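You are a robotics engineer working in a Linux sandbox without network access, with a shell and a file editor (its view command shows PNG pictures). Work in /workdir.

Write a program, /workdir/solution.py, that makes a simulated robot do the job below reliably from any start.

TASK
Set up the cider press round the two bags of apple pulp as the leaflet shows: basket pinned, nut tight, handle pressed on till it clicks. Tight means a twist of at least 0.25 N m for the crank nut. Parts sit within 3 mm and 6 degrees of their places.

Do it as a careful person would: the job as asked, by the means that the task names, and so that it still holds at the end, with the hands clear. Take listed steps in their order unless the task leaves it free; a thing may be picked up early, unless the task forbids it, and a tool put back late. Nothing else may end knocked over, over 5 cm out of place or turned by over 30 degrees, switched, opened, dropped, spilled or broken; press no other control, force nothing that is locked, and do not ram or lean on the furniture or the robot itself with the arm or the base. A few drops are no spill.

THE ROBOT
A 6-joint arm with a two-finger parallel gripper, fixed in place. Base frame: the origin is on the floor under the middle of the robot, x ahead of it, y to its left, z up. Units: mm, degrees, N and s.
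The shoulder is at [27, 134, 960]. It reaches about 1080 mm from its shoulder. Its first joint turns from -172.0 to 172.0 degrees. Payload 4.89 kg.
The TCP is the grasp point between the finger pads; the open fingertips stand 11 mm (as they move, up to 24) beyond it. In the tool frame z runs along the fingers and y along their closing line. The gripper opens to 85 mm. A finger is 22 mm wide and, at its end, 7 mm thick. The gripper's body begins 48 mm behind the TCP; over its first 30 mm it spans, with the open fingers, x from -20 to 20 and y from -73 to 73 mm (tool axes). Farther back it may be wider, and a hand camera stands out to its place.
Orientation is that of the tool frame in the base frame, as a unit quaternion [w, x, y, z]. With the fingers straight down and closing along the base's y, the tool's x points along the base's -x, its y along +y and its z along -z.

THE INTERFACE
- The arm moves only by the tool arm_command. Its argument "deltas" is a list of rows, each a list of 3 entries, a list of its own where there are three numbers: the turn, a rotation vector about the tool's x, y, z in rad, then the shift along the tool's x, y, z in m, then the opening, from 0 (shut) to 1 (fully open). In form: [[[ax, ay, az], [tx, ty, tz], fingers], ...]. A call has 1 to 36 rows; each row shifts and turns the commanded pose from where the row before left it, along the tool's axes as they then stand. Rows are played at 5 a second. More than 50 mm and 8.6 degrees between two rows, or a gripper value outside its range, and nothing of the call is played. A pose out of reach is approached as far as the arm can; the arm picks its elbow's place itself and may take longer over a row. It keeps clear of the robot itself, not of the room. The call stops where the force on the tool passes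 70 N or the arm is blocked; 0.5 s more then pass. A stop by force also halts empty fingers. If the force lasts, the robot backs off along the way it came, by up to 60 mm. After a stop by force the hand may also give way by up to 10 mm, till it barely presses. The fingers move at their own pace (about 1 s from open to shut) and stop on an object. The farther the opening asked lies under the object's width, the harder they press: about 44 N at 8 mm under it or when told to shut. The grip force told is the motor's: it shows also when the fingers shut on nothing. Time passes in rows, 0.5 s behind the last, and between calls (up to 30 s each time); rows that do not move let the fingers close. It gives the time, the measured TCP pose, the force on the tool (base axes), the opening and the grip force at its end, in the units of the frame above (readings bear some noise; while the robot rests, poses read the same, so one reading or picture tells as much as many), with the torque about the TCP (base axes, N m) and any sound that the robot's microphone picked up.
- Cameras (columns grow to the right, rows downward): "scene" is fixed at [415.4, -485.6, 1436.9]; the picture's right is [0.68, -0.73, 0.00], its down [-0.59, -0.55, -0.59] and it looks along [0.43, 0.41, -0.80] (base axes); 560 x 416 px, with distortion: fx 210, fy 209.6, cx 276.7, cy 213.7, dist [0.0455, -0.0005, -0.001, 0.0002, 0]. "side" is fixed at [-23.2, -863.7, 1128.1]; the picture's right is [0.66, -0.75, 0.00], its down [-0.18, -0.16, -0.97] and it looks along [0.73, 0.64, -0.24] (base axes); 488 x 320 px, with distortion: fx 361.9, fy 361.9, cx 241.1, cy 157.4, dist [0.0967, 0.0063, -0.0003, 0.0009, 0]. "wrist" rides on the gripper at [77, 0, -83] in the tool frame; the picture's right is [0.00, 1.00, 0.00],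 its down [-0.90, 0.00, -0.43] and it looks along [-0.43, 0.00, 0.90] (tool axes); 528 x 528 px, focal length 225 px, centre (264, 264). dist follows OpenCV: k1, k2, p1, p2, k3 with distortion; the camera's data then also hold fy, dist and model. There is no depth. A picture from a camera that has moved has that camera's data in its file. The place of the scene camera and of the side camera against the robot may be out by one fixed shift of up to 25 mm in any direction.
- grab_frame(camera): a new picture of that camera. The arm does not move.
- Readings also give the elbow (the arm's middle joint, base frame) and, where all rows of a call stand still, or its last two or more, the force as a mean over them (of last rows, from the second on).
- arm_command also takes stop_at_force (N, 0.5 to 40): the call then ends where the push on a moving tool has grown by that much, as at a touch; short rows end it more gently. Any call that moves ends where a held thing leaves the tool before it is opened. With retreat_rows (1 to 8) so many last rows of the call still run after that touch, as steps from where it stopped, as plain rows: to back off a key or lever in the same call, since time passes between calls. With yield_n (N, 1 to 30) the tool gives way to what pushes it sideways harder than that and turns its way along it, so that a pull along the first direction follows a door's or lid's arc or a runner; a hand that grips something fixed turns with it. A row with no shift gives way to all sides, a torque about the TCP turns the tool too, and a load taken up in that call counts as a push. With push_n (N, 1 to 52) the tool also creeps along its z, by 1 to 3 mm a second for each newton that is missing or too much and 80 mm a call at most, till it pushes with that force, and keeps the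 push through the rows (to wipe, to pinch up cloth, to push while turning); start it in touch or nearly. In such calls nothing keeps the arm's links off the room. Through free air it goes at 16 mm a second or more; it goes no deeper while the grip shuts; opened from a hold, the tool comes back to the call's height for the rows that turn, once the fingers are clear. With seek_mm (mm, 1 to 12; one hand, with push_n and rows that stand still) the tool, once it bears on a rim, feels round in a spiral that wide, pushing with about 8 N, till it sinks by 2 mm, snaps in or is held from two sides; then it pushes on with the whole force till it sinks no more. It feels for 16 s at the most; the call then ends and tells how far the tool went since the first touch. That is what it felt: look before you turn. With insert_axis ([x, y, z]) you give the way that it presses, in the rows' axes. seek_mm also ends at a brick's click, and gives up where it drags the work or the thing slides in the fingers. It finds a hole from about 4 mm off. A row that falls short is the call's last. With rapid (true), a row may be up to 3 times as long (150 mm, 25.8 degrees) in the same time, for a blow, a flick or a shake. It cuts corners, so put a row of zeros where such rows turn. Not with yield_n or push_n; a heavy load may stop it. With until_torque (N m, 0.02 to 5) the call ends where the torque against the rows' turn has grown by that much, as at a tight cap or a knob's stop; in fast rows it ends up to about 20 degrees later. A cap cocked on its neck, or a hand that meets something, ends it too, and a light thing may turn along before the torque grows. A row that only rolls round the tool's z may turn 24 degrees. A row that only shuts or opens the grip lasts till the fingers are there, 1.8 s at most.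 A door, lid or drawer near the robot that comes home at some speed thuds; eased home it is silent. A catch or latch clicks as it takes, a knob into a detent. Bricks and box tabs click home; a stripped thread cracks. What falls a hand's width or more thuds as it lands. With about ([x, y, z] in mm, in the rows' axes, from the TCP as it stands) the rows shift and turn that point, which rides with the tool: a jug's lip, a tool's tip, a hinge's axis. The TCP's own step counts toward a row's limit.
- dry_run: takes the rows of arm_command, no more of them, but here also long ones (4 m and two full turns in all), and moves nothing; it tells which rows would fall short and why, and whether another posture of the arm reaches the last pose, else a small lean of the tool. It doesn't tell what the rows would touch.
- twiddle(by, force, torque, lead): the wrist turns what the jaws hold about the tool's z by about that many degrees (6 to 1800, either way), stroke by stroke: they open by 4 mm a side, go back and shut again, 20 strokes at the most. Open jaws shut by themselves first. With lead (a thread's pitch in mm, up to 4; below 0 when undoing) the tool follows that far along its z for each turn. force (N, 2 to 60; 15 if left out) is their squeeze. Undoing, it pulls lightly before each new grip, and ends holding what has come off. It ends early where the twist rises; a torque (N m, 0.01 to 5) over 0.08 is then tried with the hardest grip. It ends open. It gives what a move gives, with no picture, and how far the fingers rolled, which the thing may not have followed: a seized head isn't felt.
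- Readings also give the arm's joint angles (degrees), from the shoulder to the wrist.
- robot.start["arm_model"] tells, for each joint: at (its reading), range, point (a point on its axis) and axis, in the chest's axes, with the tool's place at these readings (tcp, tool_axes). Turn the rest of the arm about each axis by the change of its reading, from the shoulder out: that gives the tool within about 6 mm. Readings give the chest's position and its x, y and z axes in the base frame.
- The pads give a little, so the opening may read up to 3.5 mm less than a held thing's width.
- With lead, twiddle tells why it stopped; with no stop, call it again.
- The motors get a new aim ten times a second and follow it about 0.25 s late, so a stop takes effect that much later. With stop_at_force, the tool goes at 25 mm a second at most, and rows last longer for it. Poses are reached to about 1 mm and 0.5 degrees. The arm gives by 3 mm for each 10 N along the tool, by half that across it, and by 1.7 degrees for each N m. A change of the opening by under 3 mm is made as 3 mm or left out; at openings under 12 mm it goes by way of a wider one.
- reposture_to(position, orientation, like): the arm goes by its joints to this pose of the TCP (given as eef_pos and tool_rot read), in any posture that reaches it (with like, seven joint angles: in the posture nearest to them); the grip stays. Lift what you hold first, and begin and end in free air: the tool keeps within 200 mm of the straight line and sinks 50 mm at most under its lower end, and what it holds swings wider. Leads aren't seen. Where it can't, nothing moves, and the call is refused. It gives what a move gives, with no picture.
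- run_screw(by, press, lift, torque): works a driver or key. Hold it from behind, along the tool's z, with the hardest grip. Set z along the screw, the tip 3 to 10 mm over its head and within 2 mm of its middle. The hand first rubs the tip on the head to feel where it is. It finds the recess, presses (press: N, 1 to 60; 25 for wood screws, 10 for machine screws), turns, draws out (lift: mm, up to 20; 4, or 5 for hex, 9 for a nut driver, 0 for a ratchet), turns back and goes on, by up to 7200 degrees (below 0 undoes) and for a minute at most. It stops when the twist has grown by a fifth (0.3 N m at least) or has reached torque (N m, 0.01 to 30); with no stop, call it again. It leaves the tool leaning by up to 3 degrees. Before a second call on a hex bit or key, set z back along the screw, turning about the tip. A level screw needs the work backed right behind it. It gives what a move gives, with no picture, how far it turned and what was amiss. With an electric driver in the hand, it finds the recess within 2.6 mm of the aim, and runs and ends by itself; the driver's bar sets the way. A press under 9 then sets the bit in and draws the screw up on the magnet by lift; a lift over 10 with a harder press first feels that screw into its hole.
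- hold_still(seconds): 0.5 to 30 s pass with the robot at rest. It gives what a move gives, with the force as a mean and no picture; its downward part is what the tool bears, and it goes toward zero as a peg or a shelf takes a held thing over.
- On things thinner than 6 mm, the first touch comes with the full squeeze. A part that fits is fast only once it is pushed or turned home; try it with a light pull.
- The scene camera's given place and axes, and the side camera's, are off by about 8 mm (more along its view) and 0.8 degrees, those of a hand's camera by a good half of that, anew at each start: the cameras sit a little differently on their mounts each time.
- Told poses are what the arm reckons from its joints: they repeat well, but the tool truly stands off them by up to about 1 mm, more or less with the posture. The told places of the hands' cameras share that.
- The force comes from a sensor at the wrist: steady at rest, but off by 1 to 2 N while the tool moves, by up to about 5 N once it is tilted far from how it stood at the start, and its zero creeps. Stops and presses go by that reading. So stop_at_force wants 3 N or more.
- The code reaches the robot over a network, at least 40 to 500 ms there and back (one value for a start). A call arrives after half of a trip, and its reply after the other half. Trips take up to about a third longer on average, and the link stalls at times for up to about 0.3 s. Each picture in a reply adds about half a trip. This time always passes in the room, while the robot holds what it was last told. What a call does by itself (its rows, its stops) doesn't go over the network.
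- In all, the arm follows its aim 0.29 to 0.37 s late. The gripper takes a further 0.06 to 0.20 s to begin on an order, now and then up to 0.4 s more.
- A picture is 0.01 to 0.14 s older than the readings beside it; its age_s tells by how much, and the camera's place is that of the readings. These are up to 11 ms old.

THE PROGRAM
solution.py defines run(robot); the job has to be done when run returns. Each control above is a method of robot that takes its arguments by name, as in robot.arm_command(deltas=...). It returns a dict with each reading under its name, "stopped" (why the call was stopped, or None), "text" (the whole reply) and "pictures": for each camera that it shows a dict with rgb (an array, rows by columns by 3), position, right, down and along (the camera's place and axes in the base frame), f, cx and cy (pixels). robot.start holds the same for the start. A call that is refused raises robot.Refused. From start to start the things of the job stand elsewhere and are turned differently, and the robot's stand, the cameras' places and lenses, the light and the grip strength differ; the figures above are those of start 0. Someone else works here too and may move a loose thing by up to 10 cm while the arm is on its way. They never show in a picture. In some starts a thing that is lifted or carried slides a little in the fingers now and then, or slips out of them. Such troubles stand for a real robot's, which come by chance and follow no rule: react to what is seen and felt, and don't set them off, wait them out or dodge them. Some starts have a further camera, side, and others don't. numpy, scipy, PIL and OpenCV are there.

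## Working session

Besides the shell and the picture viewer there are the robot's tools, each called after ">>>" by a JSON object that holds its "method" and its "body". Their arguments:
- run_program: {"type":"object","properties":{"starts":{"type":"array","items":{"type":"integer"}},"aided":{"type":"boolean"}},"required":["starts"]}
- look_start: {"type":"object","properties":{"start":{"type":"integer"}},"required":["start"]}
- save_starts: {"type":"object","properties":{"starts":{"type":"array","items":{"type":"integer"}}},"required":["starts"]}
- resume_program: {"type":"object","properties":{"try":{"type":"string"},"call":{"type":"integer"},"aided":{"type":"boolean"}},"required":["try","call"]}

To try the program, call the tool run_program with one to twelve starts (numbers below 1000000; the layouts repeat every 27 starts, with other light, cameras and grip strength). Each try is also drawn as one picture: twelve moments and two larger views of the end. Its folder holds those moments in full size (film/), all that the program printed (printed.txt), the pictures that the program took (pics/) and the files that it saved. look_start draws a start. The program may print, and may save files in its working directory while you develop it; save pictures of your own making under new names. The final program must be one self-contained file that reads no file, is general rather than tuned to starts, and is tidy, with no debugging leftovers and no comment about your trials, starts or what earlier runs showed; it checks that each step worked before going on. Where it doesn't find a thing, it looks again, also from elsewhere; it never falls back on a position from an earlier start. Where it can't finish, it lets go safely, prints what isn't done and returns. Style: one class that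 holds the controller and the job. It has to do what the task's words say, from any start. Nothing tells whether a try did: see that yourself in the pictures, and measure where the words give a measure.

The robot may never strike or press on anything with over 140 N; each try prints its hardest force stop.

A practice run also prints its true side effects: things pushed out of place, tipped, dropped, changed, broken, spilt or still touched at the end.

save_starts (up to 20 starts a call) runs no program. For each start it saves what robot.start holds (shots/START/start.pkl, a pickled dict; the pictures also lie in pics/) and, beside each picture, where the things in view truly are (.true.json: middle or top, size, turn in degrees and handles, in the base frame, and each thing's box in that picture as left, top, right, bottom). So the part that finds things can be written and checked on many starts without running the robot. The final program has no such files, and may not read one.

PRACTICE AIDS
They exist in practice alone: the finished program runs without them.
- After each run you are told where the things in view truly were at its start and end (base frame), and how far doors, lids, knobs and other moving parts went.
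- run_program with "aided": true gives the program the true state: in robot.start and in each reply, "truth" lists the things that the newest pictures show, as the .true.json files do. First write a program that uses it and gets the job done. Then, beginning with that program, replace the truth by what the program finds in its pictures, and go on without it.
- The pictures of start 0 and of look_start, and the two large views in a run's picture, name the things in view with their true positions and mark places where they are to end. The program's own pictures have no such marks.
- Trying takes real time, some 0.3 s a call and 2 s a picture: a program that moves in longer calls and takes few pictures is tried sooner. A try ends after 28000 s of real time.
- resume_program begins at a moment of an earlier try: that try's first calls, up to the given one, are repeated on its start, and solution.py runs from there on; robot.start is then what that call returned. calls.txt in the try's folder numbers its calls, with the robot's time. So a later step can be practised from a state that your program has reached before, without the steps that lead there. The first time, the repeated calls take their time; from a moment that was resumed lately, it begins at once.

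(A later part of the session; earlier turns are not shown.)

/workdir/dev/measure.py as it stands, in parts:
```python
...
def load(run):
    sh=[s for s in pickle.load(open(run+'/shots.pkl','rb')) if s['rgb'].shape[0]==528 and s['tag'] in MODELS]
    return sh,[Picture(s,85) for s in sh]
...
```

>>> {"method": "run_program", "body": {"starts": [27,28,29,30,31,32,33,34,35], "aided": true}}

```text
start 27: the program ran to its end; ended at 44 s after 25 calls; force stops 0; side effects: none; picture: runs/008_start27/film.png
truly, at the start (base frame, mm): press pan middle [787.0, -200.0, 820.0], turned -90.0 degrees; drain grid middle [859.0, -389.0, 746.0], turned -81.0 degrees; apple pulp bag middle [789.0, -32.0, 761.0], turned -83.0 degrees; apple pulp bag middle [630.0, -417.0, 761.0], turned 109.0 degrees; black basket half middle [941.0, 35.0, 770.0], turned -86.0 degrees; red basket half middle [663.0, 24.0, 770.0], turned 113.0 degrees; basket pin middle [699.0, 224.0, 743.0], turned 65.0 degrees; basket pin middle [638.0, -122.0, 743.0], turned 89.0 degrees; pressing board middle [612.0, -233.0, 750.0], turned 107.0 degrees; pressing board middle [733.0, -386.0, 750.0], turned 73.0 degrees; press block middle [844.0, -682.0, 747.0], turned 65.0 degrees; press block middle [709.0, -611.0, 747.0], turned -10.0 degrees; thrust plate middle [887.0, 264.0, 745.0], turned 100.0 degrees; crank nut middle [762.0, -508.0, 750.0], turned -180.0 degrees; crank handle middle [965.0, -284.0, 746.0], turned 57.0 degrees
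truly, at the end (base frame, mm): press pan middle [787.0, -200.0, 820.0], turned -90.0 degrees; drain grid middle [859.0, -389.0, 746.0], turned -81.0 degrees; apple pulp bag middle [789.0, -32.0, 761.0], turned -83.0 degrees; apple pulp bag middle [630.0, -417.0, 761.0], turned 109.0 degrees; black basket half middle [941.0, 35.0, 770.0], turned -86.0 degrees; red basket half middle [663.0, 24.0, 770.0], turned 113.0 degrees; basket pin middle [699.0, 224.0, 743.0], turned 65.0 degrees; basket pin middle [638.0, -122.0, 743.0], turned 89.0 degrees; pressing board middle [612.0, -233.0, 750.0], turned 107.0 degrees; pressing board middle [733.0, -386.0, 750.0], turned 73.0 degrees; press block middle [844.0, -682.0, 747.0], turned 65.0 degrees; press block middle [709.0, -611.0, 747.0], turned -10.0 degrees; thrust plate middle [887.0, 264.0, 745.0], turned 100.0 degrees; crank nut middle [762.0, -508.0, 750.0], turned -180.0 degrees; crank handle middle [965.0, -284.0, 746.0], turned 57.0 degrees; leaflet middle [1122.0, -248.0, 868.0], turned -93.0 degrees

start 28: the program ran to its end; ended at 45 s after 27 calls; force stops 0; side effects: none; picture: runs/008_start28/film.png
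truly, at the start (base frame, mm): press pan middle [605.0, 460.0, 820.0], turned -44.0 degrees; drain grid middle [821.0, 376.0, 746.0], turned 58.0 degrees; apple pulp bag middle [442.0, 548.0, 761.0], turned 30.0 degrees; apple pulp bag middle [792.0, 94.0, 761.0], turned -169.0 degrees; black basket half middle [516.0, 730.0, 770.0], turned 125.0 degrees; red basket half middle [223.0, 577.0, 770.0], turned 88.0 degrees; basket pin middle [325.0, 497.0, 743.0], turned 115.0 degrees; basket pin middle [387.0, 358.0, 743.0], turned 96.0 degrees; pressing board middle [614.0, 215.0, 750.0], turned -50.0 degrees; pressing board middle [682.0, 291.0, 750.0], turned 131.0 degrees; press block middle [724.0, 170.0, 747.0], turned -29.0 degrees; press block middle [521.0, 291.0, 747.0], turned -96.0 degrees; thrust plate middle [375.0, 842.0, 745.0], turned -17.0 degrees; crank nut middle [920.0, 457.0, 750.0], turned 146.0 degrees; crank handle middle [570.0, 155.0, 746.0], turned -156.0 degrees
truly, at the end (base frame, mm): press pan middle [605.0, 460.0, 820.0], turned -44.0 degrees; drain grid middle [821.0, 376.0, 746.0], turned 58.0 degrees; apple pulp bag middle [442.0, 548.0, 761.0], turned 30.0 degrees; apple pulp bag middle [792.0, 94.0, 761.0], turned -169.0 degrees; black basket half middle [516.0, 730.0, 770.0], turned 125.0 degrees; red basket half middle [223.0, 577.0, 770.0], turned 88.0 degrees; basket pin middle [325.0, 497.0, 743.0], turned 115.0 degrees; basket pin middle [387.0, 358.0, 743.0], turned 96.0 degrees; pressing board middle [614.0, 215.0, 750.0], turned -50.0 degrees; pressing board middle [682.0, 291.0, 750.0], turned 131.0 degrees; press block middle [724.0, 170.0, 747.0], turned -29.0 degrees; press block middle [521.0, 291.0, 747.0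], turned -96.0 degrees; thrust plate middle [375.0, 842.0, 745.0], turned -17.0 degrees; crank nut middle [920.0, 457.0, 750.0], turned 146.0 degrees; crank handle middle [570.0, 155.0, 746.0], turned -156.0 degrees; leaflet middle [763.0, 741.0, 868.0], turned -47.0 degrees

start 29: the program ran to its end; ended at 46 s after 27 calls; force stops 0; side effects: none; picture: runs/008_start29/film.png
truly, at the start (base frame, mm): press pan middle [450.0, -521.0, 820.0], turned -135.0 degrees; drain grid middle [425.0, -745.0, 746.0], turned 40.0 degrees; apple pulp bag middle [589.0, -366.0, 761.0], turned -147.0 degrees; apple pulp bag middle [28.0, -722.0, 761.0], turned -12.0 degrees; black basket half middle [656.0, -433.0, 770.0], turned -135.0 degrees; red basket half middle [492.0, -265.0, 770.0], turned 63.0 degrees; basket pin middle [752.0, -458.0, 743.0], turned 35.0 degrees; basket pin middle [634.0, -282.0, 743.0], turned 60.0 degrees; pressing board middle [187.0, -561.0, 750.0], turned -112.0 degrees; pressing board middle [265.0, -641.0, 750.0], turned 31.0 degrees; press block middle [133.0, -652.0, 747.0], turned -139.0 degrees; press block middle [174.0, -771.0, 747.0], turned 49.0 degrees; thrust plate middle [824.0, -355.0, 745.0], turned 34.0 degrees; crank nut middle [312.0, -867.0, 750.0], turned -125.0 degrees; crank handle middle [268.0, -753.0, 746.0], turned 81.0 degrees
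truly, at the end (base frame, mm): press pan middle [450.0, -521.0, 820.0], turned -135.0 degrees; drain grid middle [425.0, -745.0, 746.0], turned 40.0 degrees; apple pulp bag middle [589.0, -366.0, 761.0], turned -147.0 degrees; apple pulp bag middle [28.0, -722.0, 761.0], turned -12.0 degrees; black basket half middle [656.0, -433.0, 770.0], turned -135.0 degrees; red basket half middle [492.0, -265.0, 770.0], turned 63.0 degrees; basket pin middle [752.0, -458.0, 743.0], turned 35.0 degrees; basket pin middle [634.0, -282.0, 743.0], turned 60.0 degrees; pressing board middle [187.0, -561.0, 750.0], turned -112.0 degrees; pressing board middle [265.0, -641.0, 750.0], turned 31.0 degrees; press block middle [133.0, -652.0, 747.0], turned -139.0 degrees; press block middle [174.0, -771.0, 747.0], turned 49.0 degrees; thrust plate middle [824.0, -355.0, 745.0], turned 34.0 degrees; crank nut middle [312.0, -867.0, 750.0], turned -125.0 degrees; crank handle middle [268.0, -753.0, 746.0], turned 81.0 degrees; leaflet middle [717.0, -736.0, 868.0], turned -132.0 degrees

start 30: the program ran to its end; ended at 46 s after 27 calls; force stops 0; side effects: none; picture: runs/008_start30/film.png
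truly, at the start (base frame, mm): press pan middle [749.0, -182.0, 820.0], turned -96.0 degrees; drain grid middle [849.0, -376.0, 746.0], turned -173.0 degrees; apple pulp bag middle [689.0, 1.0, 761.0], turned -90.0 degrees; apple pulp bag middle [742.0, -680.0, 761.0], turned 106.0 degrees; black basket half middle [852.0, 207.0, 770.0], turned 102.0 degrees; red basket half middle [528.0, -63.0, 770.0], turned 116.0 degrees; basket pin middle [817.0, 30.0, 743.0], turned 17.0 degrees; basket pin middle [691.0, 138.0, 743.0], turned 149.0 degrees; pressing board middle [520.0, -350.0, 750.0], turned 78.0 degrees; pressing board middle [692.0, -342.0, 750.0], turned 178.0 degrees; press block middle [601.0, -477.0, 747.0], turned 126.0 degrees; press block middle [896.0, -558.0, 747.0], turned 168.0 degrees; thrust plate middle [567.0, 270.0, 745.0], turned -163.0 degrees; crank nut middle [762.0, -489.0, 750.0], turned 178.0 degrees; crank handle middle [552.0, -253.0, 746.0], turned 27.0 degrees
truly, at the end (base frame, mm): press pan middle [749.0, -182.0, 820.0], turned -96.0 degrees; drain grid middle [849.0, -376.0, 746.0], turned -173.0 degrees; apple pulp bag middle [689.0, 1.0, 761.0], turned -90.0 degrees; apple pulp bag middle [742.0, -680.0, 761.0], turned 106.0 degrees; black basket half middle [852.0, 207.0, 770.0], turned 102.0 degrees; red basket half middle [528.0, -63.0, 770.0], turned 116.0 degrees; basket pin middle [817.0, 30.0, 743.0], turned 17.0 degrees; basket pin middle [691.0, 138.0, 743.0], turned 149.0 degrees; pressing board middle [520.0, -350.0, 750.0], turned 78.0 degrees; pressing board middle [692.0, -342.0, 750.0], turned 178.0 degrees; press block middle [601.0, -477.0, 747.0], turned 126.0 degrees; press block middle [896.0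, -558.0, 747.0], turned 168.0 degrees; thrust plate middle [567.0, 270.0, 745.0], turned -163.0 degrees; crank nut middle [762.0, -489.0, 750.0], turned 178.0 degrees; crank handle middle [552.0, -253.0, 746.0], turned 27.0 degrees; leaflet middle [1048.0, -238.0, 868.0], turned -91.0 degrees

start 31: the program ran to its end; ended at 39 s after 27 calls; force stops 0; side effects: none; picture: runs/008_start31/film.png
truly, at the start (base frame, mm): press pan middle [513.0, 582.0, 820.0], turned -46.0 degrees; drain grid middle [693.0, 517.0, 746.0], turned -48.0 degrees; apple pulp bag middle [375.0, 704.0, 761.0], turned -44.0 degrees; apple pulp bag middle [806.0, 260.0, 761.0], turned -28.0 degrees; black basket half middle [430.0, 796.0, 770.0], turned -41.0 degrees; red basket half middle [288.0, 648.0, 770.0], turned 133.0 degrees; basket pin middle [301.0, 843.0, 743.0], turned 154.0 degrees; basket pin middle [256.0, 794.0, 743.0], turned -32.0 degrees; pressing board middle [658.0, 248.0, 750.0], turned -35.0 degrees; pressing board middle [617.0, 408.0, 750.0], turned 126.0 degrees; press block middle [413.0, 441.0, 747.0], turned -83.0 degrees; press block middle [541.0, 351.0, 747.0], turned -147.0 degrees; thrust plate middle [156.0, 854.0, 745.0], turned -35.0 degrees; crank nut middle [891.0, 547.0, 750.0], turned 77.0 degrees; crank handle middle [640.0, 675.0, 746.0], turned -139.0 degrees
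truly, at the end (base frame, mm): press pan middle [513.0, 582.0, 820.0], turned -46.0 degrees; drain grid middle [693.0, 517.0, 746.0], turned -48.0 degrees; apple pulp bag middle [375.0, 704.0, 761.0], turned -44.0 degrees; apple pulp bag middle [806.0, 260.0, 761.0], turned -28.0 degrees; black basket half middle [430.0, 796.0, 770.0], turned -41.0 degrees; red basket half middle [288.0, 648.0, 770.0], turned 133.0 degrees; basket pin middle [301.0, 843.0, 743.0], turned 154.0 degrees; basket pin middle [256.0, 794.0, 743.0], turned -32.0 degrees; pressing board middle [658.0, 248.0, 750.0], turned -35.0 degrees; pressing board middle [617.0, 408.0, 750.0], turned 126.0 degrees; press block middle [413.0, 441.0, 747.0], turned -83.0 degrees; press block middle [541.0, 351.0, 747.0], turned -147.0 degrees; thrust plate middle [156.0, 854.0, 745.0], turned -35.0 degrees; crank nut middle [891.0, 547.0, 750.0], turned 77.0 degrees; crank handle middle [640.0, 675.0, 746.0], turned -139.0 degrees; leaflet middle [720.0, 855.0, 868.0], turned -41.0 degrees

start 32: the program ran to its end; ended at 45 s after 25 calls; force stops 0; side effects: none; picture: runs/008_start32/film.png
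truly, at the start (base frame, mm): press pan middle [532.0, -657.0, 820.0], turned -141.0 degrees; drain grid middle [377.0, -855.0, 746.0], turned -85.0 degrees; apple pulp bag middle [606.0, -452.0, 761.0], turned -159.0 degrees; apple pulp bag middle [138.0, -912.0, 761.0], turned 134.0 degrees; black basket half middle [754.0, -527.0, 770.0], turned 44.0 degrees; red basket half middle [490.0, -391.0, 770.0], turned -133.0 degrees; basket pin middle [724.0, -289.0, 743.0], turned 142.0 degrees; basket pin middle [757.0, -191.0, 743.0], turned 76.0 degrees; pressing board middle [257.0, -633.0, 750.0], turned 166.0 degrees; pressing board middle [322.0, -720.0, 750.0], turned 45.0 degrees; press block middle [202.0, -765.0, 747.0], turned -161.0 degrees; press block middle [114.0, -782.0, 747.0], turned 32.0 degrees; thrust plate middle [770.0, -357.0, 745.0], turned 145.0 degrees; crank nut middle [250.0, -953.0, 750.0], turned -139.0 degrees; crank handle middle [352.0, -567.0, 746.0], turned 88.0 degrees
truly, at the end (base frame, mm): press pan middle [532.0, -657.0, 820.0], turned -141.0 degrees; drain grid middle [377.0, -855.0, 746.0], turned -85.0 degrees; apple pulp bag middle [606.0, -452.0, 761.0], turned -159.0 degrees; apple pulp bag middle [138.0, -912.0, 761.0], turned 134.0 degrees; black basket half middle [754.0, -527.0, 770.0], turned 44.0 degrees; red basket half middle [490.0, -391.0, 770.0], turned -133.0 degrees; basket pin middle [724.0, -289.0, 743.0], turned 142.0 degrees; basket pin middle [757.0, -191.0, 743.0], turned 76.0 degrees; pressing board middle [257.0, -633.0, 750.0], turned 166.0 degrees; pressing board middle [322.0, -720.0, 750.0], turned 45.0 degrees; press block middle [202.0, -765.0, 747.0], turned -161.0 degrees; press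 block middle [114.0, -782.0, 747.0], turned 32.0 degrees; thrust plate middle [770.0, -357.0, 745.0], turned 145.0 degrees; crank nut middle [250.0, -953.0, 750.0], turned -139.0 degrees; crank handle middle [352.0, -567.0, 746.0], turned 88.0 degrees; leaflet middle [707.0, -847.0, 868.0], turned -135.0 degrees

start 33: the program ran to its end; ended at 44 s after 27 calls; force stops 0; side effects: none; picture: runs/008_start33/film.png
truly, at the start (base frame, mm): press pan middle [451.0, -592.0, 820.0], turned -135.0 degrees; drain grid middle [415.0, -814.0, 746.0], turned -137.0 degrees; apple pulp bag middle [524.0, -441.0, 761.0], turned -62.0 degrees; apple pulp bag middle [168.0, -791.0, 761.0], turned 23.0 degrees; black basket half middle [695.0, -502.0, 770.0], turned -147.0 degrees; red basket half middle [413.0, -358.0, 770.0], turned 33.0 degrees; basket pin middle [580.0, -323.0, 743.0], turned 92.0 degrees; basket pin middle [543.0, -163.0, 743.0], turned -96.0 degrees; pressing board middle [201.0, -607.0, 750.0], turned -165.0 degrees; pressing board middle [331.0, -715.0, 750.0], turned 32.0 degrees; press block middle [70.0, -735.0, 747.0], turned -74.0 degrees; press block middle [215.0, -907.0, 747.0], turned -114.0 degrees; thrust plate middle [743.0, -313.0, 745.0], turned -143.0 degrees; crank nut middle [296.0, -840.0, 750.0], turned 131.0 degrees; crank handle middle [281.0, -427.0, 746.0], turned -109.0 degrees
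truly, at the end (base frame, mm): press pan middle [451.0, -592.0, 820.0], turned -135.0 degrees; drain grid middle [415.0, -814.0, 746.0], turned -137.0 degrees; apple pulp bag middle [524.0, -441.0, 761.0], turned -62.0 degrees; apple pulp bag middle [168.0, -791.0, 761.0], turned 23.0 degrees; black basket half middle [695.0, -502.0, 770.0], turned -147.0 degrees; red basket half middle [413.0, -358.0, 770.0], turned 33.0 degrees; basket pin middle [580.0, -323.0, 743.0], turned 92.0 degrees; basket pin middle [543.0, -163.0, 743.0], turned -96.0 degrees; pressing board middle [201.0, -607.0, 750.0], turned -165.0 degrees; pressing board middle [331.0, -715.0, 750.0], turned 32.0 degrees; press block middle [70.0, -735.0, 747.0], turned -74.0 degrees; press block middle [215.0, -907.0, 747.0], turned -114.0 degrees; thrust plate middle [743.0, -313.0, 745.0], turned -143.0 degrees; crank nut middle [296.0, -840.0, 750.0], turned 131.0 degrees; crank handle middle [281.0, -427.0, 746.0], turned -109.0 degrees; leaflet middle [750.0, -720.0, 868.0], turned -141.0 degrees

start 34: the program ran to its end; ended at 42 s after 25 calls; force stops 0; side effects: none; picture: runs/008_start34/film.png
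truly, at the start (base frame, mm): press pan middle [728.0, 530.0, 820.0], turned 41.0 degrees; drain grid middle [895.0, 414.0, 746.0], turned -42.0 degrees; apple pulp bag middle [290.0, 714.0, 761.0], turned 37.0 degrees; apple pulp bag middle [974.0, 81.0, 761.0], turned -151.0 degrees; black basket half middle [597.0, 732.0, 770.0], turned 104.0 degrees; red basket half middle [468.0, 529.0, 770.0], turned 147.0 degrees; basket pin middle [326.0, 545.0, 743.0], turned 68.0 degrees; basket pin middle [529.0, 372.0, 743.0], turned 56.0 degrees; pressing board middle [647.0, 370.0, 750.0], turned -57.0 degrees; pressing board middle [775.0, 296.0, 750.0], turned 133.0 degrees; press block middle [823.0, 188.0, 747.0], turned -48.0 degrees; press block middle [990.0, 221.0, 747.0], turned 34.0 degrees; thrust plate middle [425.0, 804.0, 745.0], turned -128.0 degrees; crank nut middle [998.0, 317.0, 750.0], turned 131.0 degrees; crank handle middle [555.0, 328.0, 746.0], turned -135.0 degrees
truly, at the end (base frame, mm): press pan middle [728.0, 530.0, 820.0], turned 41.0 degrees; drain grid middle [895.0, 414.0, 746.0], turned -42.0 degrees; apple pulp bag middle [290.0, 714.0, 761.0], turned 37.0 degrees; apple pulp bag middle [974.0, 81.0, 761.0], turned -151.0 degrees; black basket half middle [597.0, 732.0, 770.0], turned 104.0 degrees; red basket half middle [468.0, 529.0, 770.0], turned 147.0 degrees; basket pin middle [326.0, 545.0, 743.0], turned 68.0 degrees; basket pin middle [529.0, 372.0, 743.0], turned 56.0 degrees; pressing board middle [647.0, 370.0, 750.0], turned -57.0 degrees; pressing board middle [775.0, 296.0, 750.0], turned 133.0 degrees; press block middle [823.0, 188.0, 747.0], turned -48.0 degrees; press block middle [990.0, 221.0, 747.0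], turned 34.0 degrees; thrust plate middle [425.0, 804.0, 745.0], turned -128.0 degrees; crank nut middle [998.0, 317.0, 750.0], turned 131.0 degrees; crank handle middle [555.0, 328.0, 746.0], turned -135.0 degrees; leaflet middle [905.0, 758.0, 868.0], turned -44.0 degrees

start 35: the program ran to its end; ended at 38 s after 25 calls; force stops 0; side effects: none; picture: runs/008_start35/film.png
truly, at the start (base frame, mm): press pan middle [784.0, -202.0, 820.0], turned -90.0 degrees; drain grid middle [783.0, -397.0, 746.0], turned -111.0 degrees; apple pulp bag middle [775.0, 23.0, 761.0], turned -87.0 degrees; apple pulp bag middle [627.0, -561.0, 761.0], turned 60.0 degrees; black basket half middle [893.0, 7.0, 770.0], turned -88.0 degrees; red basket half middle [622.0, 30.0, 770.0], turned 134.0 degrees; basket pin middle [606.0, 240.0, 743.0], turned 79.0 degrees; basket pin middle [815.0, 131.0, 743.0], turned -175.0 degrees; pressing board middle [579.0, -152.0, 750.0], turned 51.0 degrees; pressing board middle [896.0, -545.0, 750.0], turned 26.0 degrees; press block middle [970.0, -265.0, 747.0], turned -28.0 degrees; press block middle [768.0, -573.0, 747.0], turned -76.0 degrees; thrust plate middle [890.0, 163.0, 745.0], turned -176.0 degrees; crank nut middle [613.0, -310.0, 750.0], turned 77.0 degrees; crank handle middle [655.0, -429.0, 746.0], turned -101.0 degrees
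truly, at the end (base frame, mm): press pan middle [784.0, -202.0, 820.0], turned -90.0 degrees; drain grid middle [783.0, -397.0, 746.0], turned -111.0 degrees; apple pulp bag middle [775.0, 23.0, 761.0], turned -87.0 degrees; apple pulp bag middle [627.0, -561.0, 761.0], turned 60.0 degrees; black basket half middle [893.0, 7.0, 770.0], turned -88.0 degrees; red basket half middle [622.0, 30.0, 770.0], turned 134.0 degrees; basket pin middle [606.0, 240.0, 743.0], turned 79.0 degrees; basket pin middle [815.0, 131.0, 743.0], turned -175.0 degrees; pressing board middle [579.0, -152.0, 750.0], turned 51.0 degrees; pressing board middle [896.0, -545.0, 750.0], turned 26.0 degrees; press block middle [970.0, -265.0, 747.0], turned -28.0 degrees; press block middle [768.0, -573.0, 747.0], turned -76.0 degrees; thrust plate middle [890.0, 163.0, 745.0], turned -176.0 degrees; crank nut middle [613.0, -310.0, 750.0], turned 77.0 degrees; crank handle middle [655.0, -429.0, 746.0], turned -101.0 degrees; leaflet middle [1131.0, -218.0, 868.0], turned -91.0 degrees
```

```bash
cd /workdir; python3 - <<'E'
import pickle,numpy as np,cv2
ims=[]
for s,I in ((27,[1,4,8]),(28,[5,7,10]),(31,[3,5,9]),(32,[2,6,8]),(33,[4,5,10]),(35,[1,4,5])):
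    sh=pickle.load(open(f'runs/008_start{s}/shots.pkl','rb'))
    for i in I[:2]: ims.append(sh[i]['rgb'][:440,:,::-1][::-1,::-1])
cv2.imwrite('tmp/s1.png',cv2.resize(np.vstack([np.hstack(ims[i:i+4]) for i in range(0,12,4)]),None,fx=.85,fy=.85,interpolation=cv2.INTER_AREA))
E
```

```text
(no output)
```

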